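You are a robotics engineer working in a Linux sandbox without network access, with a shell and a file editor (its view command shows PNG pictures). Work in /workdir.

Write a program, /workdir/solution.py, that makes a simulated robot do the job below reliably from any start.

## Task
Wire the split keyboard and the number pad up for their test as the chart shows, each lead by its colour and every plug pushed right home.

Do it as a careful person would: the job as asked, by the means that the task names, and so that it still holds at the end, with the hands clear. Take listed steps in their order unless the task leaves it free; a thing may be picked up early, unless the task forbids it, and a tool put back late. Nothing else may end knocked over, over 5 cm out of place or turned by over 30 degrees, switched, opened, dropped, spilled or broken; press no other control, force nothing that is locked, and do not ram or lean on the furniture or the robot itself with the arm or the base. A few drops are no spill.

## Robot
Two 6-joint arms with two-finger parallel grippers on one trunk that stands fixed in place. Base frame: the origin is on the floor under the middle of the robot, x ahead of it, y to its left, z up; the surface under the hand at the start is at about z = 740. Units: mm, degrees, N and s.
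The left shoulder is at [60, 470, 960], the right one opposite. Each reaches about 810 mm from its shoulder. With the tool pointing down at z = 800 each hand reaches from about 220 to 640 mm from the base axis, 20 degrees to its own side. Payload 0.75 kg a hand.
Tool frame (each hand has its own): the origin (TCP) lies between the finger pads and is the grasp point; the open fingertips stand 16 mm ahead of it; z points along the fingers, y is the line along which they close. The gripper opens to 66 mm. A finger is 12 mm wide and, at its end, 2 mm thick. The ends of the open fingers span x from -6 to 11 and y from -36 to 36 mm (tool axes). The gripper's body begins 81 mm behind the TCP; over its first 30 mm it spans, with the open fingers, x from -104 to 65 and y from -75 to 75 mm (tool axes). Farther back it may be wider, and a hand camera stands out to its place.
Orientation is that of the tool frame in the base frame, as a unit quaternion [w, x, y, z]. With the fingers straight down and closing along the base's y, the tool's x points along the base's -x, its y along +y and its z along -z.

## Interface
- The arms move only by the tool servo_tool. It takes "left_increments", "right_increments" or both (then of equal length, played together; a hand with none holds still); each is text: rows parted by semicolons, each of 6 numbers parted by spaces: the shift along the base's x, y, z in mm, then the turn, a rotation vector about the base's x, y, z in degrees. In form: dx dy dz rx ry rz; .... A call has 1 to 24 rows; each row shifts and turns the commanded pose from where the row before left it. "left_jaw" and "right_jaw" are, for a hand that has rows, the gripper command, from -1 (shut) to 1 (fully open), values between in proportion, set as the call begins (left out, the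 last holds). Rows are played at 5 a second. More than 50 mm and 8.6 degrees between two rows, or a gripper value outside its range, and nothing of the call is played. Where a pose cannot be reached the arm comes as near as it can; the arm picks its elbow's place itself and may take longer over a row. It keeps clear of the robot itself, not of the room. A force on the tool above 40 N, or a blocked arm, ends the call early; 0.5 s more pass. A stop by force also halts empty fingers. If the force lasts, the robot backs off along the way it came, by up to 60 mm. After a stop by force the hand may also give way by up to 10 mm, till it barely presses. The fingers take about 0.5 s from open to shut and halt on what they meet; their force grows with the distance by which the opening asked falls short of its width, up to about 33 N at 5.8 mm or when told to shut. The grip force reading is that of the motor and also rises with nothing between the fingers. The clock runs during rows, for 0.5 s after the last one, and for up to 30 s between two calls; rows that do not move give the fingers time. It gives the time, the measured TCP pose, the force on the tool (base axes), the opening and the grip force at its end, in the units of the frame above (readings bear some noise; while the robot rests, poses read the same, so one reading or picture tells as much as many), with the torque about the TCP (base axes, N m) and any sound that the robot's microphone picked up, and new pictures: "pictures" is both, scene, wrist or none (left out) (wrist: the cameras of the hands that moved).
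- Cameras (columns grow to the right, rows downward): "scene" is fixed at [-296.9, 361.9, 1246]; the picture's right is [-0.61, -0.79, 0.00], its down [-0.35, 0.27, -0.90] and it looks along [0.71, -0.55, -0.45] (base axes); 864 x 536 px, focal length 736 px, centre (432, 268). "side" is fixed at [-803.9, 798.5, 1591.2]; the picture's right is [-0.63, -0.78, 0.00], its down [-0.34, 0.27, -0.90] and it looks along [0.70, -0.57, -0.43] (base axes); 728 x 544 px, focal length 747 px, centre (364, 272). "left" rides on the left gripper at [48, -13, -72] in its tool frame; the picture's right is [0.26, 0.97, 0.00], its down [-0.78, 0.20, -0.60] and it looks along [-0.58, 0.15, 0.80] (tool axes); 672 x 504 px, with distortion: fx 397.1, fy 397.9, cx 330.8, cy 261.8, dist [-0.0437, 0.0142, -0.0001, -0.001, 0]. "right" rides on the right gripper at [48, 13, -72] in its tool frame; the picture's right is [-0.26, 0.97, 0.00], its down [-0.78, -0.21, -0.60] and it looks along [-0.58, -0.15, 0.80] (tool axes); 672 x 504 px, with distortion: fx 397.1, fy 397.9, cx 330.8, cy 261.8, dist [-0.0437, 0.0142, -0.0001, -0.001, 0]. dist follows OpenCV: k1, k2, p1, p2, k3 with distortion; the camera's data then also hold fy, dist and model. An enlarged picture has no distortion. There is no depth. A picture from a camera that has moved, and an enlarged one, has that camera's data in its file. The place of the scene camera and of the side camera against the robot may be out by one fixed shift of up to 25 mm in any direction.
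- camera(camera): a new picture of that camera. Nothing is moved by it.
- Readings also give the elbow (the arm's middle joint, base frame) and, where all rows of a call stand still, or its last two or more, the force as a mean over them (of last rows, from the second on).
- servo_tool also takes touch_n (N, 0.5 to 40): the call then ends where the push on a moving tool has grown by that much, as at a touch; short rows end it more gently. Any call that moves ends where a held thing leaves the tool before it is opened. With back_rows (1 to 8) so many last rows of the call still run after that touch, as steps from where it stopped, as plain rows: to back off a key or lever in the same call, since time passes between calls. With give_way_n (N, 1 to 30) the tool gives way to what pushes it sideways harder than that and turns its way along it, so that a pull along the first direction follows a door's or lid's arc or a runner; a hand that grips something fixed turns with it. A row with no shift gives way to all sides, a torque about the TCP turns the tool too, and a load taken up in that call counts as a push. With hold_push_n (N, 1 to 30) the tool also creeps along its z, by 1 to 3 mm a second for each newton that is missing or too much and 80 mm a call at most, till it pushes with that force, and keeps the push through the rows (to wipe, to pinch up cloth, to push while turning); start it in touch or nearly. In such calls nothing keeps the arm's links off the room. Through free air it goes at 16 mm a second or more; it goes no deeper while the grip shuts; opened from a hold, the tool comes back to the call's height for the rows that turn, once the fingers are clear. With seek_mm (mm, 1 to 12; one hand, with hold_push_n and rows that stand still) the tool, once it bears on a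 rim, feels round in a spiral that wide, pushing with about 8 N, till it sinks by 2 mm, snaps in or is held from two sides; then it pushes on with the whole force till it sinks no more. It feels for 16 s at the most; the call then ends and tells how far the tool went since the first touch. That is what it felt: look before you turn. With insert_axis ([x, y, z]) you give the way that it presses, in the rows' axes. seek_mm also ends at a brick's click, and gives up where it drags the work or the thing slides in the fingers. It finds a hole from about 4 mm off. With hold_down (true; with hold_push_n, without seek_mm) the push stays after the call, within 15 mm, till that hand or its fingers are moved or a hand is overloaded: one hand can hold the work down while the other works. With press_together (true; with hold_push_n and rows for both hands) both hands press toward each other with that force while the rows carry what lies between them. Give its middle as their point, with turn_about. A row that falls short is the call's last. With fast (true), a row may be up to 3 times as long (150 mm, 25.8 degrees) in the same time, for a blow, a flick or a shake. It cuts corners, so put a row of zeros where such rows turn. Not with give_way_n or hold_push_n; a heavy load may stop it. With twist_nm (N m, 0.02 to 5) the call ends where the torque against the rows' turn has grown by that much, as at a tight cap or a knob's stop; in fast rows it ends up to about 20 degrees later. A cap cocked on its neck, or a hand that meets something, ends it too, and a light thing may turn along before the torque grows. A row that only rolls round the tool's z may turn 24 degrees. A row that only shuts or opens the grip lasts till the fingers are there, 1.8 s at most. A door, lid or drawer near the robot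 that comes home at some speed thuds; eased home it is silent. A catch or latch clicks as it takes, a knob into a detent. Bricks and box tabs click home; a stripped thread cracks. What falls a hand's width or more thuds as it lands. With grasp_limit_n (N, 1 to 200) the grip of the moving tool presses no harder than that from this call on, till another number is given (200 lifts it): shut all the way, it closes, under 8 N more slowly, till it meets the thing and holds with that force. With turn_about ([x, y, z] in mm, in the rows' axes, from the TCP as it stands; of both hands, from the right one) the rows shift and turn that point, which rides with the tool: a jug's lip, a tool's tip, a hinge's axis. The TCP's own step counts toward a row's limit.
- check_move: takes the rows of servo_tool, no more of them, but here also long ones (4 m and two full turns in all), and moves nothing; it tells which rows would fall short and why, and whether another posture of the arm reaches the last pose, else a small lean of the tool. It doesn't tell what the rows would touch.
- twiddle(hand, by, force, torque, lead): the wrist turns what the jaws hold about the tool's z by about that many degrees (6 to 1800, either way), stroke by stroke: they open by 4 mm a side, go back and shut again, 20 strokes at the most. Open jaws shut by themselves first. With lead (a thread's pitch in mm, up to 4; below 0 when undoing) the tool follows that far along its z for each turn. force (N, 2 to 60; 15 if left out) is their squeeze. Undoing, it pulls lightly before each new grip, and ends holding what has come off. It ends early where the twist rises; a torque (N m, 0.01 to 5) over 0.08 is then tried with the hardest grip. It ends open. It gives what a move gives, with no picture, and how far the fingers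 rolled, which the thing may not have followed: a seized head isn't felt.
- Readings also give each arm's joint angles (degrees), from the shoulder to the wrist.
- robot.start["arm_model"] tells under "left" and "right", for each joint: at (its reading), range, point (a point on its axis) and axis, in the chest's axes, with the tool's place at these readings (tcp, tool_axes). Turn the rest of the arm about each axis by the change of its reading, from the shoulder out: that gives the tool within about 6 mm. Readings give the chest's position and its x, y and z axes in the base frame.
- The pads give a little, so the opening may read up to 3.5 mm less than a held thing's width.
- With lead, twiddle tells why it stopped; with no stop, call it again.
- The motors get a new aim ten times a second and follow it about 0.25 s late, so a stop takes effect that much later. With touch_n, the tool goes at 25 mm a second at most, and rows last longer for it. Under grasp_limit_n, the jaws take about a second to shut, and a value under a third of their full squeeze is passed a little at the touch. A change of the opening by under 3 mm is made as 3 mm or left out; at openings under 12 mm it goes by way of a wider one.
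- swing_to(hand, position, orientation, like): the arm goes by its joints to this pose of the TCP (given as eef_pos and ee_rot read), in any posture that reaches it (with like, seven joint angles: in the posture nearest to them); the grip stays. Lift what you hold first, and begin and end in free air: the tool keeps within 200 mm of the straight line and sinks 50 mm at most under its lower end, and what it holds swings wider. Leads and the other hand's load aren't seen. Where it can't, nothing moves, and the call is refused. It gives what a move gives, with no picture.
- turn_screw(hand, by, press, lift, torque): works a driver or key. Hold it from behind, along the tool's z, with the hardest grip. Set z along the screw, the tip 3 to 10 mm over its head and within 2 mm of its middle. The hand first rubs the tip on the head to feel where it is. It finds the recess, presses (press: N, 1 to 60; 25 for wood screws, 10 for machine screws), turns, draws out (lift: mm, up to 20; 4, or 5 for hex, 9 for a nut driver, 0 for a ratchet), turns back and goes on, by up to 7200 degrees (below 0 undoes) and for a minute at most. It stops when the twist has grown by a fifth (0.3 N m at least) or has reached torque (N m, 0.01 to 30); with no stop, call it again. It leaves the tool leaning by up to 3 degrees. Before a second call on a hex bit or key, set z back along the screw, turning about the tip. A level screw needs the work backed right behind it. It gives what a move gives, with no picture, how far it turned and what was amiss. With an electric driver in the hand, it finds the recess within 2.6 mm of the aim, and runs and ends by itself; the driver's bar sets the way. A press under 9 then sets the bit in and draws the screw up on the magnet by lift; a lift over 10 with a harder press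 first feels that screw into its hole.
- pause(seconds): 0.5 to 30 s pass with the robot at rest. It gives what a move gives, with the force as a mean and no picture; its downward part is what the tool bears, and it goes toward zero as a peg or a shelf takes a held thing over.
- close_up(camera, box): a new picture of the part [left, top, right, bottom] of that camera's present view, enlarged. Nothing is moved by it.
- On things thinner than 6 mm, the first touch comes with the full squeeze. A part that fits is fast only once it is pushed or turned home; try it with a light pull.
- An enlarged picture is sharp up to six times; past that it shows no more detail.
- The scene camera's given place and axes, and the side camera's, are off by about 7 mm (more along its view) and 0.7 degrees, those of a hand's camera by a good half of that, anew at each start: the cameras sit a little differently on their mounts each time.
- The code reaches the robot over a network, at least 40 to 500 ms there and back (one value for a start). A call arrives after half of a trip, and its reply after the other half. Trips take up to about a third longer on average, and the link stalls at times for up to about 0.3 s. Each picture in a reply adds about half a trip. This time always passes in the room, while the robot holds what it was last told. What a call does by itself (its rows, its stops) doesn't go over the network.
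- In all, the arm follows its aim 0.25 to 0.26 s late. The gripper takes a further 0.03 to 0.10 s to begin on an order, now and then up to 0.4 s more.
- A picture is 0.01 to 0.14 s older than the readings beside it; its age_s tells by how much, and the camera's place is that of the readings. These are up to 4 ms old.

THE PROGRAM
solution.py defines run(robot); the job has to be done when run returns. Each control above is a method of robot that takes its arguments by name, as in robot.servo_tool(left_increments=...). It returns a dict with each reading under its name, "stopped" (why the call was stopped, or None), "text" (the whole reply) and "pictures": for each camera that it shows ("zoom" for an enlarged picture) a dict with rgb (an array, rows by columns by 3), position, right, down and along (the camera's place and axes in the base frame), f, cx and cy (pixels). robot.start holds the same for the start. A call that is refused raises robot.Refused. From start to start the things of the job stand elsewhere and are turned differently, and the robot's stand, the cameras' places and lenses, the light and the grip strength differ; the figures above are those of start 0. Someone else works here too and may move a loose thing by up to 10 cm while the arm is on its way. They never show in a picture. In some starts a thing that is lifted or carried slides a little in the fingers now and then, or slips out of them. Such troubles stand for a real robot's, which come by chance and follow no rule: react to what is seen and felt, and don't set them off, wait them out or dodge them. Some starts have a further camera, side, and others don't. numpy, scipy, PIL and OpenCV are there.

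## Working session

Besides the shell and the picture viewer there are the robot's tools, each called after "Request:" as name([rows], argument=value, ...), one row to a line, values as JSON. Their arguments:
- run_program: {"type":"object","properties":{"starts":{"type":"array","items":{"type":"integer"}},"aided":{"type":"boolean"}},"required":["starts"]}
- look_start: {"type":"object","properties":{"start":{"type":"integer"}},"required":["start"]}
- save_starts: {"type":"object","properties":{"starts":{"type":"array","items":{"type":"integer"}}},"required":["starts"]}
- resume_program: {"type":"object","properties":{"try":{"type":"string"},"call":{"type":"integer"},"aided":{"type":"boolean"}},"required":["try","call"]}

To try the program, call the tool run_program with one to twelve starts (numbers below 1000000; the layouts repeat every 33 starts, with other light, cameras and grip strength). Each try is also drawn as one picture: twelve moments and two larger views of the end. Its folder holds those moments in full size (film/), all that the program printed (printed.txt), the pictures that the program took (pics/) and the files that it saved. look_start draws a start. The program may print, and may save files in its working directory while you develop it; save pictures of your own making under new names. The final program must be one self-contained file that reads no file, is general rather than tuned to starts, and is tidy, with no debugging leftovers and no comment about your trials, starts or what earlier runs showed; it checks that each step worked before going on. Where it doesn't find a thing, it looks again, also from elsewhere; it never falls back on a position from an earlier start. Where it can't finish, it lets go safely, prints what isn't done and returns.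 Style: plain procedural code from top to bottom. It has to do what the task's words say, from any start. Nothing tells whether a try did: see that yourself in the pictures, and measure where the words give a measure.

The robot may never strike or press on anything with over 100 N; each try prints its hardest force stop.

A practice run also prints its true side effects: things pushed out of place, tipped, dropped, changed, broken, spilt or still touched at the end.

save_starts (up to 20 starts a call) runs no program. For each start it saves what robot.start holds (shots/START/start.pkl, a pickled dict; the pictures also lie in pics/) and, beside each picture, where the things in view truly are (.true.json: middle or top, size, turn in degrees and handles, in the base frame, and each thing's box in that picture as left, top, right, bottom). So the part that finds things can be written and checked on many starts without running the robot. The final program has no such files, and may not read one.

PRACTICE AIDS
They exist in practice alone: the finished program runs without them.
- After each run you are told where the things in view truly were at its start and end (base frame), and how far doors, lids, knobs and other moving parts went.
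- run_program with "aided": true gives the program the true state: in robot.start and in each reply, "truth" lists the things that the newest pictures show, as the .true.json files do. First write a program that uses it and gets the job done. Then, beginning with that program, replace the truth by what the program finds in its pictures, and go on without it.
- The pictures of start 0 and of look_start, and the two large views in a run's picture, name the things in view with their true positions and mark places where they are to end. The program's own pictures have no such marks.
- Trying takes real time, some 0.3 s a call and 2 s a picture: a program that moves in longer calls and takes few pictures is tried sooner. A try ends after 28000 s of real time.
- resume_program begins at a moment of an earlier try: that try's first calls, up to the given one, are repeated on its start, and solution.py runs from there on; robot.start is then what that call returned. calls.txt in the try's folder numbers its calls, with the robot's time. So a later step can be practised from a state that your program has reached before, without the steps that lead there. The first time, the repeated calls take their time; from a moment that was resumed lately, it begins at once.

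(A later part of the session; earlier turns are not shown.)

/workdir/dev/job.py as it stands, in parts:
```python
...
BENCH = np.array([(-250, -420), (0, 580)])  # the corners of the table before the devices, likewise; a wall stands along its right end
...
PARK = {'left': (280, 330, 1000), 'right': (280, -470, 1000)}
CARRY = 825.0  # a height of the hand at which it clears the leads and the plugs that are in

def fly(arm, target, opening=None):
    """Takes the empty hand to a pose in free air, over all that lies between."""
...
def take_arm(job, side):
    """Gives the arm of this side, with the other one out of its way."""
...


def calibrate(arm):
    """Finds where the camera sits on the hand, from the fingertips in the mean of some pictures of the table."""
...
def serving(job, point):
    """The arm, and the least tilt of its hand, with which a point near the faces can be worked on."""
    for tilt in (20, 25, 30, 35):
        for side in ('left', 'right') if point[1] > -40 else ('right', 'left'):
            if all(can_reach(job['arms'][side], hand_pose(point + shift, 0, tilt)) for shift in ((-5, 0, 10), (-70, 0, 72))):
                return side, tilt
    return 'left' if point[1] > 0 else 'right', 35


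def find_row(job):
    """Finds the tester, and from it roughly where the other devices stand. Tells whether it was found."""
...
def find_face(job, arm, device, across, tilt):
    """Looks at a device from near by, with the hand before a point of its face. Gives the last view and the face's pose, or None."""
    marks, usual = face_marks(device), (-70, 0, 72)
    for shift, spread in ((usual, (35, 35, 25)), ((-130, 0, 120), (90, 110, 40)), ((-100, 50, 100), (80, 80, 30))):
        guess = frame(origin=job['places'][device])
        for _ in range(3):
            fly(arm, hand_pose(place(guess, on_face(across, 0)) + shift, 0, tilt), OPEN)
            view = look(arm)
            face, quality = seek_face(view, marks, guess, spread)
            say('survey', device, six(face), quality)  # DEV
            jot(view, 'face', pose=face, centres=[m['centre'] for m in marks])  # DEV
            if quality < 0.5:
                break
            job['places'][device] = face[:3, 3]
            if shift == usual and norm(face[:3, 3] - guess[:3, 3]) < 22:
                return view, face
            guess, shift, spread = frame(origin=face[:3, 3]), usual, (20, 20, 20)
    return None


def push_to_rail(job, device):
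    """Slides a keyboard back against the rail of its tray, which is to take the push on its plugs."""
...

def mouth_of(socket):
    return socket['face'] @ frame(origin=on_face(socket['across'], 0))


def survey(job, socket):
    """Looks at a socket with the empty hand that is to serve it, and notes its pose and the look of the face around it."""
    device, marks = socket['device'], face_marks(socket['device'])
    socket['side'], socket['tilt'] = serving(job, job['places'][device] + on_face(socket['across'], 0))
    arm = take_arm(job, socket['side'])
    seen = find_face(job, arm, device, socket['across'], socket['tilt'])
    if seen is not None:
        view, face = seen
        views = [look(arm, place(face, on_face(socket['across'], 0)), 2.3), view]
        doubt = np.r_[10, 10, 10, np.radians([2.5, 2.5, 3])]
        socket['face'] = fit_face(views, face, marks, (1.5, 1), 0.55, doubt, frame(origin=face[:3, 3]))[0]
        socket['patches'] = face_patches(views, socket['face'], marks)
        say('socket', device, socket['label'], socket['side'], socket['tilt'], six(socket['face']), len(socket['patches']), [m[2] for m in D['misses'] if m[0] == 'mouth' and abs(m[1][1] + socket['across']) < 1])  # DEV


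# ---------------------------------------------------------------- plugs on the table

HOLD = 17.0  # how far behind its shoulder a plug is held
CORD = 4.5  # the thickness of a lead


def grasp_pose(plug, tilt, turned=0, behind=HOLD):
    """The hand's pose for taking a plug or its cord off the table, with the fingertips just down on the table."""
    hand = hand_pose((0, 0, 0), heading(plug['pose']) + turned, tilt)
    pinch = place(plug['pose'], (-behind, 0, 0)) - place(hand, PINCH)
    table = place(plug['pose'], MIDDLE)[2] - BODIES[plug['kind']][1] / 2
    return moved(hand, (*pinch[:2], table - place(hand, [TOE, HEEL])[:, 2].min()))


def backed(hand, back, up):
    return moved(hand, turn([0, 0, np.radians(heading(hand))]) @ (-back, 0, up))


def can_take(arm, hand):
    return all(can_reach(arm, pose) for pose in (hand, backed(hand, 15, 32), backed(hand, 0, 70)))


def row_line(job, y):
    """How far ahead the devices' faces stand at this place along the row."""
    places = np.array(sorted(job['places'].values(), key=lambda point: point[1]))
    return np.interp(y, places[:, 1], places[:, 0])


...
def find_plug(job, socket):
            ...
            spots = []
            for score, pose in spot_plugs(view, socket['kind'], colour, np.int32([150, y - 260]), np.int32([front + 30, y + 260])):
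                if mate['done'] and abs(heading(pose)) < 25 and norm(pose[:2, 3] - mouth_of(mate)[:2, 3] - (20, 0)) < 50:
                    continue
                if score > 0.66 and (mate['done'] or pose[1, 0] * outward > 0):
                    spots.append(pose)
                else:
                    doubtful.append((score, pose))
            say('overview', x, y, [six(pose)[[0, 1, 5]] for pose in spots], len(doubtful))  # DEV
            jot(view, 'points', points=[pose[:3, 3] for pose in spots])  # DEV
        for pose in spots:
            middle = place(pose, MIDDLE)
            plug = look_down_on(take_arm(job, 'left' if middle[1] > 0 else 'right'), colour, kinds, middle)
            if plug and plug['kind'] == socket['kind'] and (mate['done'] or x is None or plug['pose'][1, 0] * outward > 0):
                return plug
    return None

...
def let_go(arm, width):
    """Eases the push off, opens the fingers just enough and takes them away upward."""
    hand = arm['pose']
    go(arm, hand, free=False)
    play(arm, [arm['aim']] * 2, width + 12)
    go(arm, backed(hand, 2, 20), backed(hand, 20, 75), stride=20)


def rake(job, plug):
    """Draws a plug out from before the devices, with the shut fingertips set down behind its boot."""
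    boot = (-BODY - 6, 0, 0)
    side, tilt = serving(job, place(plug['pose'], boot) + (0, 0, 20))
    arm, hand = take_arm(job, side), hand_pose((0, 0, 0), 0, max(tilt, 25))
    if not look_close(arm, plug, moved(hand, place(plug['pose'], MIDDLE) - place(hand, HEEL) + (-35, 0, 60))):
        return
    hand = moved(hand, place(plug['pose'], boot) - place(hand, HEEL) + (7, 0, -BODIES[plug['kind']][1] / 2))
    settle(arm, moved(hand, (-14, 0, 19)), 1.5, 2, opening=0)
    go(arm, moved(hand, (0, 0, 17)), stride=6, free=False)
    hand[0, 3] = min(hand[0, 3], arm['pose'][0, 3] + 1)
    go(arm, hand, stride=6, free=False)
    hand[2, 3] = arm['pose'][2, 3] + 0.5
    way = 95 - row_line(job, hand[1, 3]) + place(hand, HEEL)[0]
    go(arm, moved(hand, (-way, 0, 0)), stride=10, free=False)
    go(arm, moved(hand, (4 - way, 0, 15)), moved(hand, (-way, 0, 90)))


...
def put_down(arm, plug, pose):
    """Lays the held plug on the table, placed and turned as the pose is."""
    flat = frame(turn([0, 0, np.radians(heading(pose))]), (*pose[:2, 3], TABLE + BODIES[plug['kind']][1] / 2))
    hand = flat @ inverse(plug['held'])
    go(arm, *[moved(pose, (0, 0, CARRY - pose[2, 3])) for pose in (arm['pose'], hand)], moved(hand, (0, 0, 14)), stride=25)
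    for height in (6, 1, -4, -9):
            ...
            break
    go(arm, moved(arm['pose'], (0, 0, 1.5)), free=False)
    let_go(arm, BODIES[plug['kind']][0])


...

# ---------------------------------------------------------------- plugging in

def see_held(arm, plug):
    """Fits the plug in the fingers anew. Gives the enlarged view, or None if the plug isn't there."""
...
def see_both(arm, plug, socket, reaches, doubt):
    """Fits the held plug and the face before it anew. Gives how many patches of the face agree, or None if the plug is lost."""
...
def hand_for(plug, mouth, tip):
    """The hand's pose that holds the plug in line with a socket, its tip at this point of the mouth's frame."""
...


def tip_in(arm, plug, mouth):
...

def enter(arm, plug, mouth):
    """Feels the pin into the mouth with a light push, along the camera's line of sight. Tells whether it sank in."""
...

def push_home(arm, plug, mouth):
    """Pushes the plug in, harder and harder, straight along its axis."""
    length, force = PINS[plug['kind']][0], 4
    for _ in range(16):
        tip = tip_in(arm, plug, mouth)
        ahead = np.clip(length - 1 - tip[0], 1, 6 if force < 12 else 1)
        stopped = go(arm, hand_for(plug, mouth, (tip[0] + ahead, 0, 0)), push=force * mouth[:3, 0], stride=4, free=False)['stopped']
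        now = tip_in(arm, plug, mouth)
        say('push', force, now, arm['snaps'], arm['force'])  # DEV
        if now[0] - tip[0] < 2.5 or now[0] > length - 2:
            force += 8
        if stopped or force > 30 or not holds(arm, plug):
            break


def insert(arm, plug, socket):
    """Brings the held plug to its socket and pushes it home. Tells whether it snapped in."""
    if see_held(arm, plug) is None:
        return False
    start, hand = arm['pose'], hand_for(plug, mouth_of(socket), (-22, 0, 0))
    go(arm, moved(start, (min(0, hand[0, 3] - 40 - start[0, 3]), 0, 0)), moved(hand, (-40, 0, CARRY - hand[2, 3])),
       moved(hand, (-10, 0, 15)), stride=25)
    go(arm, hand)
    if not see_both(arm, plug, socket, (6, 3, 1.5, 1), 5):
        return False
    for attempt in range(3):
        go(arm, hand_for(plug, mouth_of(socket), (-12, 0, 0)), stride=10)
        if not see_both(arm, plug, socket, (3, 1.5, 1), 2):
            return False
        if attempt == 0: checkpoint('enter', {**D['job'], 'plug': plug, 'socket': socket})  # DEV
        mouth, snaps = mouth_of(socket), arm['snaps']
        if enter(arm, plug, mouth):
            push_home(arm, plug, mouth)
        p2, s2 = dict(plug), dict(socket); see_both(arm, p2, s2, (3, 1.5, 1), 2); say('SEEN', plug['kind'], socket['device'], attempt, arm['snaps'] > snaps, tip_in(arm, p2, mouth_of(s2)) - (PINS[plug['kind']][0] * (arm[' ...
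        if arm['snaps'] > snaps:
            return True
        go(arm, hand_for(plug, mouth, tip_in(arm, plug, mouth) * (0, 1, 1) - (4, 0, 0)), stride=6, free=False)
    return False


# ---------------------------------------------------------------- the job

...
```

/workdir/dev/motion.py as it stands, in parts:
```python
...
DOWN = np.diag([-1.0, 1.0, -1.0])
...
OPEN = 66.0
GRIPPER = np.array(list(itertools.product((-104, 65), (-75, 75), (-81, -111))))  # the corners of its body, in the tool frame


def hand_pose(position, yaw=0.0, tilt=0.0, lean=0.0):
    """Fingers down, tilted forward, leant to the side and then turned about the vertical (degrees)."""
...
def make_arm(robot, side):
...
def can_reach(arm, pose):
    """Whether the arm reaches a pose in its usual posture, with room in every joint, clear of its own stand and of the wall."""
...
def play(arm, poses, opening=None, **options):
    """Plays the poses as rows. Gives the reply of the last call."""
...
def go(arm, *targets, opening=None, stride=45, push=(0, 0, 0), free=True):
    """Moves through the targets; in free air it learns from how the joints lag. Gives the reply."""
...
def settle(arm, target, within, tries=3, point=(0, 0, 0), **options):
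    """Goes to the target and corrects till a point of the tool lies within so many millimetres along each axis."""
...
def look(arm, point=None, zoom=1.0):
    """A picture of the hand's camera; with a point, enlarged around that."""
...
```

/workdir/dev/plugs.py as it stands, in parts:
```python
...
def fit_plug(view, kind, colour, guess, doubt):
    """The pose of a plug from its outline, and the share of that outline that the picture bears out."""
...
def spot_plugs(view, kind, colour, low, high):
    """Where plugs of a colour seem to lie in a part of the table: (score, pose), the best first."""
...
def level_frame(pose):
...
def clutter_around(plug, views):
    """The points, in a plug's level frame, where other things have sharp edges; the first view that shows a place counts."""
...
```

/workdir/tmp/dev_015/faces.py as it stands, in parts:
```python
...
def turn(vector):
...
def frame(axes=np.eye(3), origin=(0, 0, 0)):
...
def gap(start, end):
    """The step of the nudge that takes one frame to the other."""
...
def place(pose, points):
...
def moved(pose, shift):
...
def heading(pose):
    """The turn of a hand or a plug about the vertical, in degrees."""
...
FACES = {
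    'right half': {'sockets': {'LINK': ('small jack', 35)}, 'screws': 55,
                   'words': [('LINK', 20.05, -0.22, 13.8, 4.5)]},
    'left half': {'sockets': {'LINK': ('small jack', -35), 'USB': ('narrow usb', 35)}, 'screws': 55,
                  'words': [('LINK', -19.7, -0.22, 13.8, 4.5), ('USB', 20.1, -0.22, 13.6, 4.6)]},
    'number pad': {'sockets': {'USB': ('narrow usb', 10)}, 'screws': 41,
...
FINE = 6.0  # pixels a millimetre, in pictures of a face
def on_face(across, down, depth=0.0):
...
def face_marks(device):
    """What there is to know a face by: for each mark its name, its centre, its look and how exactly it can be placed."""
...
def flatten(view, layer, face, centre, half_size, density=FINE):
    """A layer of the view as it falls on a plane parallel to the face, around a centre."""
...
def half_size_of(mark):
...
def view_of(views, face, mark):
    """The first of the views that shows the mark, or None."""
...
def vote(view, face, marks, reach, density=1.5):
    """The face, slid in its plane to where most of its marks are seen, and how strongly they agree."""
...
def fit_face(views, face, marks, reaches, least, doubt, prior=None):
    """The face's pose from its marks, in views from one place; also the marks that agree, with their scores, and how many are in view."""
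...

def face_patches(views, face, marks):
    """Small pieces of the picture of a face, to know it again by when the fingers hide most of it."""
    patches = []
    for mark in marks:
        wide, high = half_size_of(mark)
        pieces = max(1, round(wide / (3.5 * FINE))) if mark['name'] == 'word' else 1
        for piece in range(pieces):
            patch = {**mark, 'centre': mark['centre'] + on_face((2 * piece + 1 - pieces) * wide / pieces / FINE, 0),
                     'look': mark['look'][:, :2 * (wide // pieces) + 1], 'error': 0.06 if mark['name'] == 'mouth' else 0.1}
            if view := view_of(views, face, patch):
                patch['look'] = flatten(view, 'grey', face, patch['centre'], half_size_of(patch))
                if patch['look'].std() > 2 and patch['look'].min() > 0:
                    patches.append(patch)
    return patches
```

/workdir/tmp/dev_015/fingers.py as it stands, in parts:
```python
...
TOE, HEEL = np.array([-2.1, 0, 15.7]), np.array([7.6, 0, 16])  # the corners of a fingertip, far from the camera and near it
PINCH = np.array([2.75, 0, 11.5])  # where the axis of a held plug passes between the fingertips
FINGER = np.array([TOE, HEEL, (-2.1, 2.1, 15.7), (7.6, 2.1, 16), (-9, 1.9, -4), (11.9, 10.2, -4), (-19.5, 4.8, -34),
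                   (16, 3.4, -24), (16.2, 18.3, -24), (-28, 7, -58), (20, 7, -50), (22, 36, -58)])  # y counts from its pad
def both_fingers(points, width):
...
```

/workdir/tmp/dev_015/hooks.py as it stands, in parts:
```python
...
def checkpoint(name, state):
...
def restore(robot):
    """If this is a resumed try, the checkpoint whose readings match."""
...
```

View /workdir/tmp/m.png

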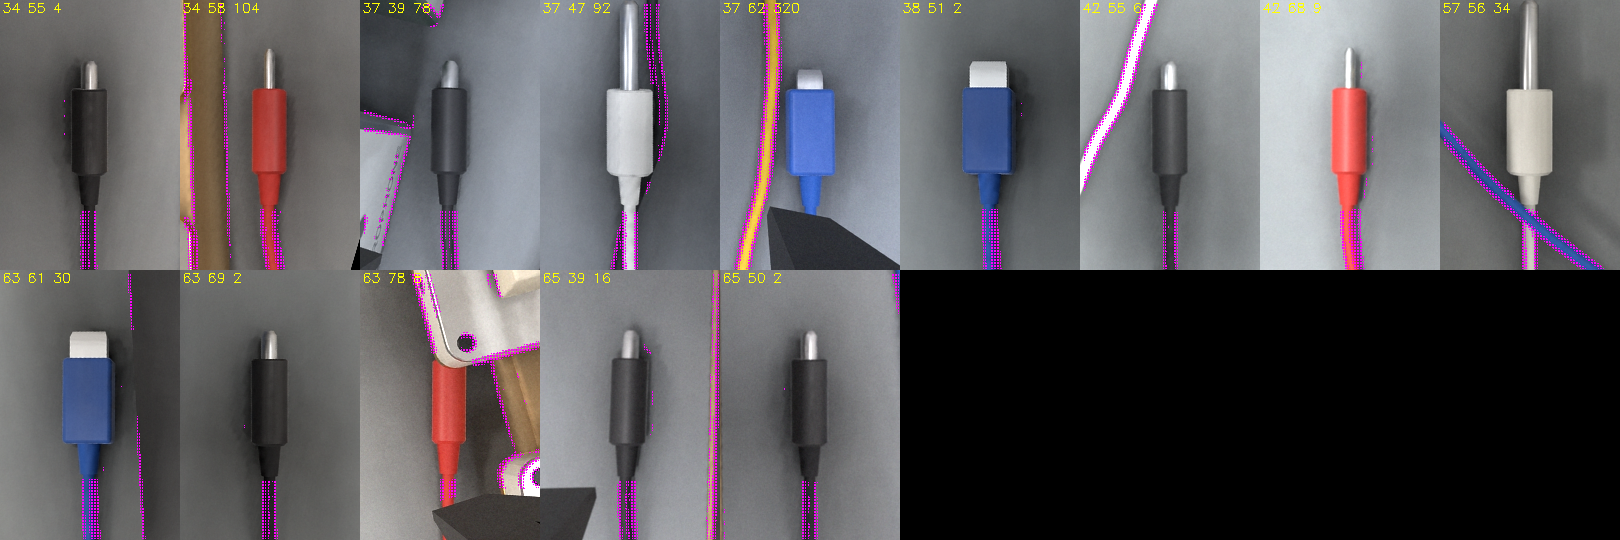

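```bash
cd /workdir/dev; python - <<'E'
s=open('job.py').read()
head=s[:s.index("def mouth_of(socket):")]
tail_insert=s[s.index("# ---------------------------------------------------------------- plugging in"):s.index("# ---------------------------------------------------------------- the job")]
open('/workdir/tmp/job_old.py','w').write(s)
open('devices.py','w').write(head+'''def mouth_of(socket):
    return socket['face'] @ frame(origin=on_face(socket['across'], 0))


def survey(job, socket):
    """Looks at a socket with the empty hand that is to serve it, and notes its pose and the look of the face around it."""
    device, marks = socket['device'], face_marks(socket['device'])
    side, tilt = serving(job, job['places'][device] + on_face(socket['across'], 0))
    arm = take_arm(job, side)
    seen = find_face(job, arm, device, socket['across'], tilt)
    if seen is not None:
        view, face = seen
        views = [look(arm, place(face, on_face(socket['across'], 0)), 2.3), view]
        doubt = np.r_[10, 10, 10, np.radians([2.5, 2.5, 3])]
        face = fit_face(views, face, marks, (1.5, 1), 0.55, doubt, frame(origin=face[:3, 3]))[0]
        socket.update(side=side, tilt=tilt, face=face, patches=face_patches(views, face, marks))
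        say('socket', device, socket['label'], side, tilt, six(face), len(socket['patches']), [m[2] for m in D['misses'] if m[0] == 'mouth' and abs(m[1][1] + socket['across']) < 1])  # DEV
    return seen is not None


def face_again(arm, socket):
    """Looks at a surveyed socket and fits its face anew. Gives the enlarged view and whether the mouth is seen empty, or None."""
    fly(arm, hand_pose(mouth_of(socket)[:3, 3] + BEFORE, 0, socket['tilt']), OPEN)
    views = [look(arm, mouth_of(socket)[:3, 3], 2.3), look(arm)]
    start = vote(views[1], socket['face'], socket['patches'], (12, 12), 3)[0]
    doubt = np.r_[5, 5, 5, np.radians([1, 1, 1])]
    face, found, shown = fit_face(views, start, socket['patches'], (3, 1.5, 1), 0.7, doubt, socket['face'])
    say('again', socket['device'], socket['label'], six(face, socket['face']), len(found), shown)  # DEV
    for v in views: jot(v, 'face', pose=face, centres=[m['centre'] for m, _ in found])  # DEV
    if len(found) < max(3, 0.3 * shown):
        return None
    socket['face'] = face
    return views[0], any(norm(mark['centre'] - on_face(socket['across'], 0)) < 1 for mark, _ in found)


def gap_at(socket, view):
    """How far the plug in a socket stands out from home, or None if none is seen there."""
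    mouth, doubt = mouth_of(socket), np.r_[4, 0.3, 0.3, np.radians([0.5, 1, 1])]
    fits = [fit_plug(view, socket['kind'], socket['colour'], mouth @ frame(origin=(-out, 0, 0)), doubt)
            for out in np.arange(0, PINS[socket['kind']][0], 3)]
    pose, quality = max(fits, key=lambda fit: fit[1])
    jot(view, 'plug', kind=socket['kind'], colour=socket['colour'], pose=pose, quality=quality)  # DEV
    say('gap', six(pose, mouth), quality)  # DEV
    return -gap(mouth, pose)[0] if quality > 0.35 else None
''')
s=open('devices.py').read()
s=s.replace("CARRY = 825.0","BEFORE = (-70, 0, 72)  # where the hand stands, from a socket, to look at it\nCARRY = 825.0")
s=s.replace("for shift in ((-5, 0, 10), (-70, 0, 72))","for shift in ((-5, 0, 10), BEFORE)")
s=s.replace("marks, usual = face_marks(device), (-70, 0, 72)\n    for shift, spread in ((usual,","marks = face_marks(device)\n    for shift, spread in ((BEFORE,").replace("shift == usual","shift == BEFORE").replace("usual, (20, 20, 20)","BEFORE, (20, 20, 20)")
open('devices.py','w').write(s)

s=open('faces.py').read()
old=s[s.index("def face_patches("):]
new='''def face_patches(views, face, marks):
    """The marks as small pieces of the picture of a face, to know it again by when the fingers hide most of it."""
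    patches = []
    for mark in marks:
        wide, high = half_size_of(mark)
        pieces = max(1, round(wide / (3.5 * FINE))) if mark['name'] == 'word' else 1
        for piece in range(pieces):
            patch = {**mark, 'centre': mark['centre'] + on_face((2 * piece + 1 - pieces) * wide / pieces / FINE, 0),
                     'look': mark['look'][:, :2 * (wide // pieces) + 1]}
            view = view_of(views, face, patch)
            seen = flatten(view, 'grey', face, patch['centre'], half_size_of(patch)) if view else np.zeros(1)
            if seen.std() > 2 and seen.min() > 0:
                patches.append({**patch, 'look': seen, 'error': min(mark['error'], 0.1)})
            elif pieces == 1:
                patches.append({**mark, 'error': 0.2})
    return patches
'''
open('faces.py','w').write(s.replace(old,new))
E
cat > table.py <<'E'
from devices import *  # DEV

# ---------------------------------------------------------------- finding the plugs on the table

STANDS = list(itertools.product((-10, -24, 0), (460, 300, 120, -60, -240)))  # for overviews: the hand's tilt, its y from the tester's


def bench(job):
    """The corners of the table before the devices."""
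    return job['places']['tester'][:2] + BENCH


def middle_of(pose):
    return place(pose, MIDDLE)


def row_line(job, y):
    """How far ahead the devices' faces stand at this place along the row."""
    places = np.array(sorted(job['places'].values(), key=lambda point: point[1]))
    return np.interp(y, places[:, 1], places[:, 0])


def mate_of(job, socket):
    return next(other for other in job['sockets'] if other['colour'] == socket['colour'] and other is not socket)


def spots_near(job, view, socket, point, radius):
    """Where plugs of a socket's colour seem to lie within a radius of a point: (score, pose), the best first."""
    low, high = np.clip(point[:2] + np.outer((-1, 1), (1, 1)) * (radius + 60), *(bench(job) + [(-50, 0), (70, 50)]))
    spots = spot_plugs(view, socket['kind'], socket['colour'], np.int32(low), np.int32(high))
    return [(score, pose) for score, pose in spots if norm(middle_of(pose)[:2] - point[:2]) < radius]


def best_fit(view, colour, kinds, guesses):
    """The plug that the view bears out best, of these kinds and near one of these poses, or None."""
    doubt = np.r_[10, 10, 10, np.radians([4, 4, 10])]
    fits = [(*fit_plug(view, kind, colour, guess, doubt), kind) for kind in sorted(kinds) for guess in guesses]
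    pose, quality, kind = max(fits, key=lambda fit: fit[1])
    jot(view, 'plug', kind=kind, colour=colour, pose=pose, quality=quality)  # DEV
    say('   fit', colour, kind, six(pose), quality, sorted([round(float(f[1]), 2) for f in fits])[::-1][1:])  # DEV
    return {'colour': colour, 'kind': kind, 'pose': pose} if quality > 0.48 else None


def over(job, point):
    """Takes a hand to where its camera looks down on a point of the table. Gives its arm."""
    arm = take_arm(job, 'left' if point[1] > 0 else 'right')
    point = (min(point[0], row_line(job, point[1]) - 45), max(point[1], arm['wall'] + 100), 885)
    poses = [backed(hand_pose(point, yaw, tilt), back, 0)
             for tilt, back in ((-15, 5), (0, 15), (15, 45), (30, 90)) for yaw in (0, 45, -45)]
    fly(arm, next((pose for pose in poses if can_reach(arm, pose)), poses[-3]), OPEN)
    return arm


def look_down_on(job, socket, point, radius):
    """Looks from above for a socket's plug near a point. Gives the plug, with the clutter around it, or None."""
    arm, mate = over(job, point), mate_of(job, socket)
    view = look(arm)
    spots = spots_near(job, view, socket, point, radius)
    say('down on', socket['colour'], point, radius, [(round(float(s), 2), np.int32(middle_of(p)[:2] - point[:2])) for s, p in spots])  # DEV
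    for _, guess in spots[:3]:
        middle = middle_of(guess)
        if mate['home'] and norm(middle[:2] - mouth_of(mate)[:2, 3]) < 75 and abs((heading(guess) + 90) % 180 - 90) < 20:
            continue
        if not mate['home'] and mate['plug'] and norm(middle - middle_of(mate['plug']['pose'])) < 45:
            continue
        if norm(middle[:2] - point[:2]) > 55:
            return look_down_on(job, socket, middle, 50)
        near = look(arm, middle, 2.5)
        flipped = guess @ frame(turn([0, 0, np.pi]), 2 * MIDDLE)
        plug = best_fit(near, socket['colour'], {socket['kind'], socket['kind'] if mate['home'] else mate['kind']}, (guess, flipped))
        if plug and plug['kind'] == socket['kind']:
            return {**plug, 'clutter': clutter_around(plug, [near, view])}
    return None


def overview(job, sockets, tilt, y):
    """Looks at a part of the table from high up, and notes for these sockets where their plugs may lie."""
    centre = job['places']['tester'] + (-200, y, 0)
    arm = take_arm(job, 'left' if centre[1] > 0 else 'right')
    fly(arm, hand_pose((max(centre[0], 230), centre[1], 1000), 0, tilt), OPEN)
    view = look(arm)
    for socket in sockets:
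        outward = np.sign(mouth_of(socket)[1, 3] - mouth_of(mate_of(job, socket))[1, 3])
        for score, pose in spots_near(job, view, socket, centre + (80, 0, 0), 260)[:4]:
            beyond = outward * (pose[1, 3] - mouth_of(socket)[1, 3])
            socket['hints'].append((score + np.clip(beyond + 90, -200, 0) / 400, middle_of(pose), 55))
            jot(view, 'points', points=[middle_of(pose)])  # DEV
    say('overview', tilt, y, [[(round(float(h[0]), 2), *np.int32(h[1][:2])) for h in s['hints']] for s in sockets][:1])  # DEV


def find_plug(job, socket):
    """Looks for a socket's free plug: where it was last seen, and then all over the table. Gives the plug, or None."""
    last, socket['plug'] = socket['plug'], None
    expected = (last['pose'] if last else mouth_of(socket))[1, 3] - job['places']['tester'][1]
    stands = sorted(STANDS, key=lambda stand: abs(stand[1] - expected) + 8 * abs(stand[0] + 10))
    hints, tried = socket['hints'], []
    if last:
        hints.append((2, middle_of(last['pose']), 130))
    while not socket['plug'] and len(tried) < 12 and (hints or stands):
        hints.sort(key=lambda hint: hint[0])
        if stands and (not hints or hints[-1][0] < 0.3 + 0.02 * len(stands)):
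            overview(job, [socket], *stands.pop(0))
            continue
        _, point, radius = hints.pop()
        if all(norm(point - other) > 25 for other in tried):
            tried.append(point)
            socket['plug'] = look_down_on(job, socket, point, radius)
    hints.clear()
    return socket['plug']


# ---------------------------------------------------------------- taking plugs up and laying them down
# A grip: how far behind its shoulder a plug is held, the hand's tilt, its lean to the side, whether it is turned
# about, and the room between the plug and each open finger.

def make_grip(plug, behind, tilt, lean=0, turned=0):
    """A grip whose open fingers keep inside the clutter around the plug; 'squeeze' tells how tight that is."""
    width = BODIES[plug['kind']][0] if behind < BODY + 5 else CORD + 1
    along, across = plug['clutter'].T
    gaps = [sign * across[(abs(along + behind) < 7) & (sign * across > width / 2 + 1.5 * (behind > BODY))] - width / 2 for sign in (1, -1)]
    gaps = np.array([np.sort(np.r_[each, np.full(9, 99)])[8] for each in gaps])
    left, right = np.clip(gaps - 2, 3, 6.5)
    return {'behind': behind, 'tilt': tilt, 'lean': lean, 'turned': turned, 'width': width,
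            'opening': width + left + right, 'aside': (left - right) / 2, 'squeeze': np.clip(9 - gaps, 0, 6).sum()}


def backed(hand, back, up):
    """The hand drawn back and up, square to the line along which its fingers close."""
    ahead = np.cross(hand[:3, 1], (0, 0, 1))
    return moved(hand, (up * np.cross(ahead, hand[:3, 1]) - back * ahead) / norm(ahead))


def grasp_pose(kind, pose, grip):
    """The hand's pose for a grip on a plug that lies at this pose, with the open fingertips just down on the table."""
    hand = hand_pose((0, 0, 0), heading(pose) + grip['turned'], grip['tilt'], grip['lean'])
    hand = moved(hand, place(level_frame(pose), (-grip['behind'], grip['aside'], 0)) - place(hand, PINCH))
    lowest = place(hand, np.vstack(both_fingers(FINGER[:4], grip['opening'])))[:, 2].min()
    return backed(hand, 0, middle_of(pose)[2] - BODIES[kind][1] / 2 - lowest)


def can_take(job, side, kind, pose, grip):
    """Whether a hand can come down on a plug with this grip, clear of the devices and of the plugs that are in."""
    hand = grasp_pose(kind, pose, grip)
    x, y, z = place(hand, np.vstack(both_fingers(FINGER, grip['opening']) + [GRIPPER, CAMERA])).T
    room = row_line(job, y) - x - 5
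    for socket in job['sockets']:
        if socket['home']:
            room -= 42 * ((abs(y - mouth_of(socket)[1, 3]) < 24) & (z > TABLE + 15))
    return room[z < TABLE + 85].min() > 0 and all(can_reach(job['arms'][side], backed(hand, *way)) for way in ((0, 0), (15, 32), (0, 70)))


def look_close(job, arm, socket, hand):
    """Looks at a socket's plug from a pose of the hand just over it and fits it anew. Tells whether it still lies there."""
    plug = socket['plug']
    fly(arm, hand, 45)
    view = look(arm, middle_of(plug['pose']), 1.6)
    guesses = [moved(plug['pose'], middle_of(pose) - middle_of(plug['pose']))
               for _, pose in spots_near(job, view, socket, middle_of(plug['pose']), 35)[:2]]
    seen = best_fit(view, plug['colour'], {plug['kind']}, guesses + [plug['pose']])
    plug.update(seen or {})
    return seen is not None


def let_go(arm, width):
    """Eases the push off, opens the fingers just enough and takes them away upward."""
    hand = arm['pose']
    go(arm, hand, free=False)
    play(arm, [arm['aim']] * 2, width + 12)
    go(arm, backed(hand, 2, 20), backed(hand, 20, 75), stride=20)


def holds(arm, plug):
    return plug['grip']['width'] - 3.5 < arm['width'] < plug['grip']['width'] + (0.5 if plug['grip']['behind'] < BODY else 1.5)


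def pick_up(job, side, socket, grip):
    """Takes a socket's plug off the table and lifts it. Tells whether it is in the fingers."""
    arm, plug = take_arm(job, side), socket['plug']
    say('PICK', side, {k: round(float(v), 1) for k, v in grip.items()})  # DEV
    plug['grip'] = grip
    if not look_close(job, arm, socket, backed(grasp_pose(plug['kind'], plug['pose'], {**grip, 'behind': min(grip['behind'], 25)}), 15, 32)):
        return False
    hand = grasp_pose(plug['kind'], plug['pose'], grip)
    settle(arm, backed(hand, 0, 17), 1.5, 2, opening=grip['opening'])
    go(arm, backed(hand, 0, -1), stride=6, free=False)
    say('down', six(arm['pose'], hand))  # DEV
    go(arm, moved(arm['pose'], (0, 0, 0.4)), free=False)
    play(arm, [arm['aim']] * 4, 0)
    plug['held'] = inverse(arm['pose']) @ plug['pose']
    say('gripped', arm['width'], holds(arm, plug), six(plug['held'], frame(DOWN)) * [-1, 1, -1, 1, 1, 1])  # DEV
    if not holds(arm, plug):
        let_go(arm, grip['opening'] - 10)
        return False
    along, across = plug['clutter'].T
    beside = (along > 5 - grip['behind']) & (along < PINS[plug['kind']][0]) & (abs(across) < BODIES[plug['kind']][0] / 2 + 4)
    if min(np.sum(beside & (across > 0)), np.sum(beside & (across < 0))) > 12:
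        hand = moved(hand, plug['pose'][:3, 0] * (along[beside].min() - PINS[plug['kind']][0]) * (1, 1, 0) + (0, 0, 2))
        say('BACK OUT')  # DEV
        go(arm, hand, stride=10, free=False)
    go(arm, backed(hand, 0, CARRY - hand[2, 3] if grip['behind'] < BODY else 35), stride=20)
    return holds(arm, plug)


def put_down(arm, plug, pose):
    """Lays the held plug on the table, placed and turned as the pose is."""
    hand = grasp_pose(plug['kind'], pose, {**plug['grip'], 'lean': 0, 'aside': 0})
    go(arm, moved(hand, (0, 0, arm['pose'][2, 3] - hand[2, 3])), moved(hand, (0, 0, 16)), stride=25)
    for height in (9, 4, -1, -6, -11, -16):
        if go(arm, moved(hand, (0, 0, height)), stride=6, free=False)['stopped'] or arm['pose'][2, 3] > hand[2, 3] + height + 2.5:
            break
    say('put', height, arm['pose'][:3, 3] - hand[:3, 3])  # DEV
    go(arm, moved(arm['pose'], (0, 0, 1.5)), free=False)
    let_go(arm, plug['grip']['width'])
    plug['pose'] = pose


def free_places(job, socket):
    """Places on the table where the hand that serves a socket could take its plug, the best first."""
    plug, (low, high) = socket['plug'], bench(job)
    clutter = place(level_frame(plug['pose']), np.c_[plug['clutter'], np.zeros(len(plug['clutter']))])[::4]
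    grip = make_grip({**plug, 'clutter': np.zeros((0, 2))}, HOLD, socket['tilt'])
    old, goal, ranked = middle_of(plug['pose']), mouth_of(socket)[:3, 3] - (120, 0, 0), []
    for x, y, most in itertools.product(np.arange(280, high[0] - 50, 15), np.arange(low[1] + 120, high[1] - 50, 20), (90, 45)):
        new = frame(turn([0, 0, np.radians(np.clip(heading(plug['pose']), -most, most))]), (x, y, old[2])) @ frame(origin=-MIDDLE)
        way = norm(middle_of(new) - old)
        around = place(inverse(new), clutter)
        crowd = np.sum((abs(around[:, 0] + 12) < 32) & (abs(around[:, 1]) < 24))
        if way > 25:
            ranked.append((way + 0.6 * norm(middle_of(new) - goal) + 20 * np.sqrt(crowd) + (90 - most) / 2 + 15 * job['chance'].random(), new))
    for _, new in sorted(ranked, key=lambda entry: entry[0])[:400]:
        away = np.sign(new[1, 3] - job['arms'][socket['side']]['pivots'][0, 1])
        if all(can_take(job, socket['side'], plug['kind'], moved(new, shift), grip) for shift in ((-15, 0, 0), (15, 30 * away, 0))):
            yield new


def move_plug(job, socket, missed):
    """Lays a socket's plug on a free place where the hand that serves the socket can take it. Tells whether any hand got at it."""
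    plug, ways = socket['plug'], []
    for behind, tilt, lean, turned in itertools.product((HOLD, 9, 24, 36, 44), (20, 5, 30, -10), (0, 8, -8, 15, -15), (0, 180)):
        grip = make_grip(plug, behind, tilt, lean, turned)
        cost = grip['squeeze'] + abs(lean) / 3 + abs(tilt - 20) / 20 + turned / 60 + abs(behind - HOLD) / 10
        cost += sum(8 * (abs(behind - other) < 10) for other in missed) + len(missed) * job['chance'].random()
        ways += [(cost + (side != socket['side']), side, grip) for side in PARK]
    ways = (way for way in sorted(ways, key=lambda way: way[0]) if can_take(job, way[1], plug['kind'], plug['pose'], way[2]))
    ways = list(itertools.islice(ways, 12))
    for new in itertools.islice(free_places(job, socket), 60 if ways else 0):
        for _, side, grip in ways:
            if can_take(job, side, plug['kind'], new, {**grip, 'lean': 0}):
                say('MOVE to', six(new))  # DEV
                if pick_up(job, side, socket, grip):
                    put_down(job['arms'][side], plug, new)
                    missed.clear()
                else:
                    missed.append(grip['behind'])
                return True
    return False


def sweep(job, socket, behind):
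    """Sweeps a plug that no hand can take toward the middle of the table, with the shut fingertips set down beside its cord."""
    plug, spot = socket['plug'], place(socket['plug']['pose'], (-behind, 0, 0))
    room = row_line(job, spot[1]) - spot[0]
    way, corner, tilts, length = (-1, HEEL, (40, 32, 25), 68 - room) if room < spot[0] - 230 else (1, TOE, (-15, -25, -32), 278 - spot[0])
    length = max(length, 25)

    def hand_at(tilt):
        hand = hand_pose((0, 0, 0), 0, tilt)
        return moved(hand, place(plug['pose'], (-behind, 0, 0)) - place(hand, corner) - (7 * way, 0, BODIES[plug['kind']][1] / 2))

    options = [(side, tilt) for tilt in tilts for side in (('left', 'right') if spot[1] > 0 else ('right', 'left'))]
    side, tilt = next(((side, tilt) for side, tilt in options
                       if all(can_reach(job['arms'][side], moved(hand_at(tilt), (shift * way, 0, 0))) for shift in (-8, length + 7))), options[-2])
    say('SWEEP', side, tilt, way, 'room', room, 'length', length)  # DEV
    arm = take_arm(job, side)
    look_close(job, arm, socket, moved(hand_at(tilt), middle_of(plug['pose']) - spot + (min(0, 45 * way), 0, 45)))
    hand = hand_at(tilt)
    settle(arm, moved(hand, (14 * way, 0, 20)), 1.5, 2, opening=0)
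    go(arm, moved(hand, (0, 0, 17)), stride=6, free=False)
    hand[0, 3] += way * max(0, way * (arm['pose'][0, 3] - hand[0, 3]) - 1)
    go(arm, hand, stride=6, free=False)
    say('set down', arm['pose'][:3, 3] - hand_at(tilt)[:3, 3])  # DEV
    hand[2, 3] = arm['pose'][2, 3] + 0.5
    go(arm, moved(hand, (way * (length + 4), 0, 0)), stride=10, free=False)
    go(arm, moved(hand, (way * length, 0, 15)), moved(hand, (way * length, 0, 90)))
    plug['pose'] = moved(plug['pose'], (way * length, 0, 0))
E
python - <<'E'
s=open('/workdir/tmp/job_old.py').read()
mid=s[s.index("# ---------------------------------------------------------------- plugging in"):s.index("def push_home(")]
open('job.py','w').write("from table import *  # DEV\n\n"+mid+'''def push_home(arm, plug, mouth):
    """Pushes the plug in along its axis, harder and harder. Tells whether it snapped home."""
    length, force, snaps = PINS[plug['kind']][0], 4, arm['snaps']
    for _ in range(20):
        tip, home = tip_in(arm, plug, mouth), arm['snaps'] > snaps
        ahead = np.clip(length - 1 - tip[0], 1, 6 if force < 12 else 1)
        stopped = go(arm, hand_for(plug, mouth, (tip[0] + ahead, 0, 0)), push=force * mouth[:3, 0], stride=4, free=False)['stopped']
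        now = tip_in(arm, plug, mouth)
        say('push', force, now, arm['snaps'], arm['force'])  # DEV
        if arm['snaps'] == snaps and (now[0] - tip[0] < 2.5 or now[0] > length - 2):
            force += 8
        if home or stopped or force > 36 or not holds(arm, plug):
            break
    return arm['snaps'] > snaps


def insert(arm, plug, socket):
    """Brings the held plug to its socket and pushes it in. Tells whether it snapped home."""
    if see_held(arm, plug) is None:
        return False
    start, hand = arm['pose'], hand_for(plug, mouth_of(socket), (-22, 0, 0))
    go(arm, moved(start, (min(0, hand[0, 3] - 40 - start[0, 3]), 0, 0)), moved(hand, (-40, 0, CARRY - hand[2, 3])),
       moved(hand, (-10, 0, 15)), stride=25)
    go(arm, hand)
    if not see_both(arm, plug, socket, (6, 3, 1.5, 1), 5):
        return False
    for attempt in range(3):
        go(arm, hand_for(plug, mouth_of(socket), (-12, 0, 0)), stride=10)
        if not see_both(arm, plug, socket, (3, 1.5, 1), 2):
            return False
        mouth, snaps = mouth_of(socket), arm['snaps']
        entered = enter(arm, plug, mouth)
        home = arm['snaps'] > snaps or entered and push_home(arm, plug, mouth)
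        say('TRY', plug['kind'], socket['device'], attempt, 'entered', entered, 'home', home, tip_in(arm, plug, mouth))  # DEV
        if home:
            return True
        go(arm, hand_for(plug, mouth, tip_in(arm, plug, mouth) * (0, 1, 1) - (4, 0, 0)), stride=6, free=False)
    return False


def push_again(arm, socket, out):
    """Takes hold of a plug that stands out of its socket by so much, and pushes it home. Tells whether it snapped."""
    mouth, width = mouth_of(socket), BODIES[socket['kind']][0]
    pose = mouth @ frame(origin=(-out, 0, 0))
    hand = pose @ hand_pose((0, 0, 0), 0, socket['tilt'])
    hand = moved(hand, place(pose, (-HOLD, 0, -1)) - place(hand, PINCH))
    settle(arm, backed(hand, 0, 20), 1.5, 2, opening=width + 13)
    settle(arm, hand, 1, 2, stride=6)
    play(arm, [arm['aim']] * 4, 0)
    plug = {'kind': socket['kind'], 'held': inverse(arm['pose']) @ pose, 'grip': {'behind': HOLD, 'width': width}}
    snapped = holds(arm, plug) and push_home(arm, plug, mouth)
    say('PUSH AGAIN', out, snapped)  # DEV
    let_go(arm, width)
    return snapped


# ---------------------------------------------------------------- the job

CHART = [('white', 'tester', 'MIC'), ('white', 'microphone', 'OUT'), ('black', 'tester', 'POWER'), ('black', 'supply', 'OUT'),
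         ('red', 'right half', 'LINK'), ('red', 'left half', 'LINK'), ('yellow', 'number pad', 'USB'), ('yellow', 'tester', 'PAD'),
         ('blue', 'left half', 'USB'), ('blue', 'tester', 'KEYS')]  # the two ends of each lead, the left one first


def working_order(job, sockets):
    """The sockets in an order in which the leads that are in cover as few free plugs as may be, and no lead is pushed far."""
    leads = list(zip(sockets[::2], sockets[1::2]))

    def cover(lead, later):
        left, right = (mouth_of(socket)[:2, 3] for socket in lead)
        angles = np.linspace(0, np.pi, 40)[:, None]
        loop = (left + right) / 2 + np.cos(angles) * (left - right) / 2 - np.sin(angles) ** 0.5 * (130 + norm(left - right) / 4, 0)
        plugs = [middle_of(socket['plug']['pose'])[:2] for socket in later if socket['plug']]
        return sum(max(0, 1 - norm(loop - plug, axis=1).min() / 45)
                   + sum(6 * max(0, 1 - norm(end - (25, 0) - plug) / 75) for end in (left, right)) for plug in plugs)

    def push(socket):
        outward = np.sign(mouth_of(socket)[1, 3] - mouth_of(mate_of(job, socket))[1, 3])
        return outward * (socket['plug']['pose'][1, 3] - mouth_of(socket)[1, 3]) if socket['plug'] else np.inf

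    costs = np.array([[cover(lead, later) for later in leads] for lead in leads])
    order = min(itertools.permutations(range(len(leads))), key=lambda order: sum(costs[pair] for pair in itertools.combinations(order, 2)))
    say('ORDER', [leads[k][0]['colour'] for k in order], costs)  # DEV
    return [socket for k in order for socket in sorted(leads[k], key=push)]


def check_socket(job, socket):
    """Looks at a socket, pushes a plug home that stands out of it, and notes whether its plug is home. Tells whether it was seen."""
    for _ in range(3):
        arm = take_arm(job, socket['side'])
        seen = face_again(arm, socket)
        if seen is None:
            survey(job, socket)
            continue
        view, empty = seen
        out = None if empty else gap_at(socket, view)
        if out is None:
            socket['home'] = socket['home'] and not empty
        elif out > (2 if socket['home'] else 0.5):
            socket['home'] = push_again(arm, socket, out) or out < 2.5
        else:
            socket['home'] = True
        return True
    return False


def fetch(job, socket):
    """Finds a socket's plug, frees it if need be, and takes it up with the hand that serves the socket. Gives the plug, or None."""
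    missed, sweeps = [], itertools.cycle((34, 48, 62))
    for _ in range(9):
        plug = find_plug(job, socket)
        if plug is None:
            return None
        say('PLUG', plug['colour'], plug['kind'], six(plug['pose']), socket['device'], 'room', row_line(job, plug['pose'][1, 3]) - middle_of(plug['pose'])[0])  # DEV
        grip = min((make_grip(plug, behind, socket['tilt']) for behind in (HOLD, 13, 21)), key=lambda grip: round(grip['squeeze'] / 3))
        if not missed and can_take(job, socket['side'], plug['kind'], plug['pose'], grip):
            if pick_up(job, socket['side'], socket, grip):
                return plug
            missed.append(grip['behind'])
        elif len(missed) > 3 or not move_plug(job, socket, missed):
            sweep(job, socket, next(sweeps))
            missed.clear()
    return None


def plug_in(job, socket):
    """Sees to it that a socket has its plug home. Tells whether anything had to be done."""
    for attempt in range(4):
        if not check_socket(job, socket) or socket['home'] or attempt == 3:
            return attempt > 0
        arm, plug = job['arms'][socket['side']], fetch(job, socket)
        if plug is None:
            return True
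        socket['home'] = insert(arm, plug, socket)
        if socket['home'] or not holds(arm, plug):
            let_go(arm, plug['grip']['width'])
        else:
            go(arm, backed(arm['pose'], 15, 0), backed(arm['pose'], 40, CARRY - arm['pose'][2, 3]), stride=15)
            put_down(arm, plug, next(free_places(job, socket), plug['pose']))
        if not socket['home'] and 'screws' in FACES[socket['device']]:
            push_to_rail(job, socket['device'])


def prepare(job):
    """Finds the devices, their sockets and the plugs. Gives the sockets that can be served, in the order to serve them in."""
    for arm in job['arms'].values():
        calibrate(arm)
    if not find_row(job):
        return []
    for device in FACES:
        if 'screws' in FACES[device]:
            push_to_rail(job, device)
        for socket in sorted(job['sockets'], key=lambda socket: socket['across']):
            if socket['device'] == device:
                survey(job, socket)
    sockets = [socket for socket in job['sockets'] if 'face' in socket and 'face' in mate_of(job, socket)]
    for stand in STANDS[4::-1]:
        overview(job, sockets, *stand)
    for socket in sorted(sockets, key=lambda socket: -max(socket['hints'], key=lambda hint: hint[0], default=(0, (0, 0)))[1][1]):
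        find_plug(job, socket)
    return working_order(job, sockets)


def run(robot):
    robot = Spy(robot)  # DEV
    job = {'arms': {side: make_arm(robot, side) for side in PARK}, 'chance': np.random.default_rng(0), 'sockets': []}
    for colour, device, label in CHART:
        kind, across = FACES[device]['sockets'][label]
        job['sockets'].append({'colour': colour, 'device': device, 'label': label, 'kind': kind, 'across': across,
                               'home': False, 'plug': None, 'hints': []})
    job = restore(robot) or job  # DEV
    order = prepare(job) if 'order' not in job else job['order']  # DEV-ALT order = prepare(job)
    job['order'] = order  # DEV
    for _ in range(3):
        busy = False
        for socket in order:
            if job.get('at') not in (None, (socket['colour'], socket['device'])): continue  # DEV
            job['at'] = (socket['colour'], socket['device']); checkpoint(socket['colour'] + ' ' + socket['device'], job); job['at'] = None  # DEV
            busy |= plug_in(job, socket)
            say('RESULT', socket['colour'], socket['device'], socket['home'])  # DEV
            if D['calls'] > 1300: break  # DEV
        if not busy:
            break
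    for side, arm in job['arms'].items():
        fly(arm, hand_pose(PARK[side]), OPEN)
    for socket in job['sockets']:
        if not socket['home']:
            print('Not done: the %(colour)s lead is not in the %(label)s socket of the %(device)s.' % socket)
''')
s=open('table.py').read()
s=s.replace("# about, and the room between the plug and each open finger.\n","# about, and the room between the plug and each open finger.\n\nHOLD = 17.0  # how far behind its shoulder a plug is best held\n\n")
open('table.py','w').write(s)
s=open('motion.py').read()
s=s.replace("# the corners of its body, in the tool frame\n","# the corners of its body, in the tool frame\nCAMERA = np.array([(68, -30, -62), (68, 30, -62)])\n")
open('motion.py','w').write(s)
E
python -c "import job"
```

```text
(no output)
```

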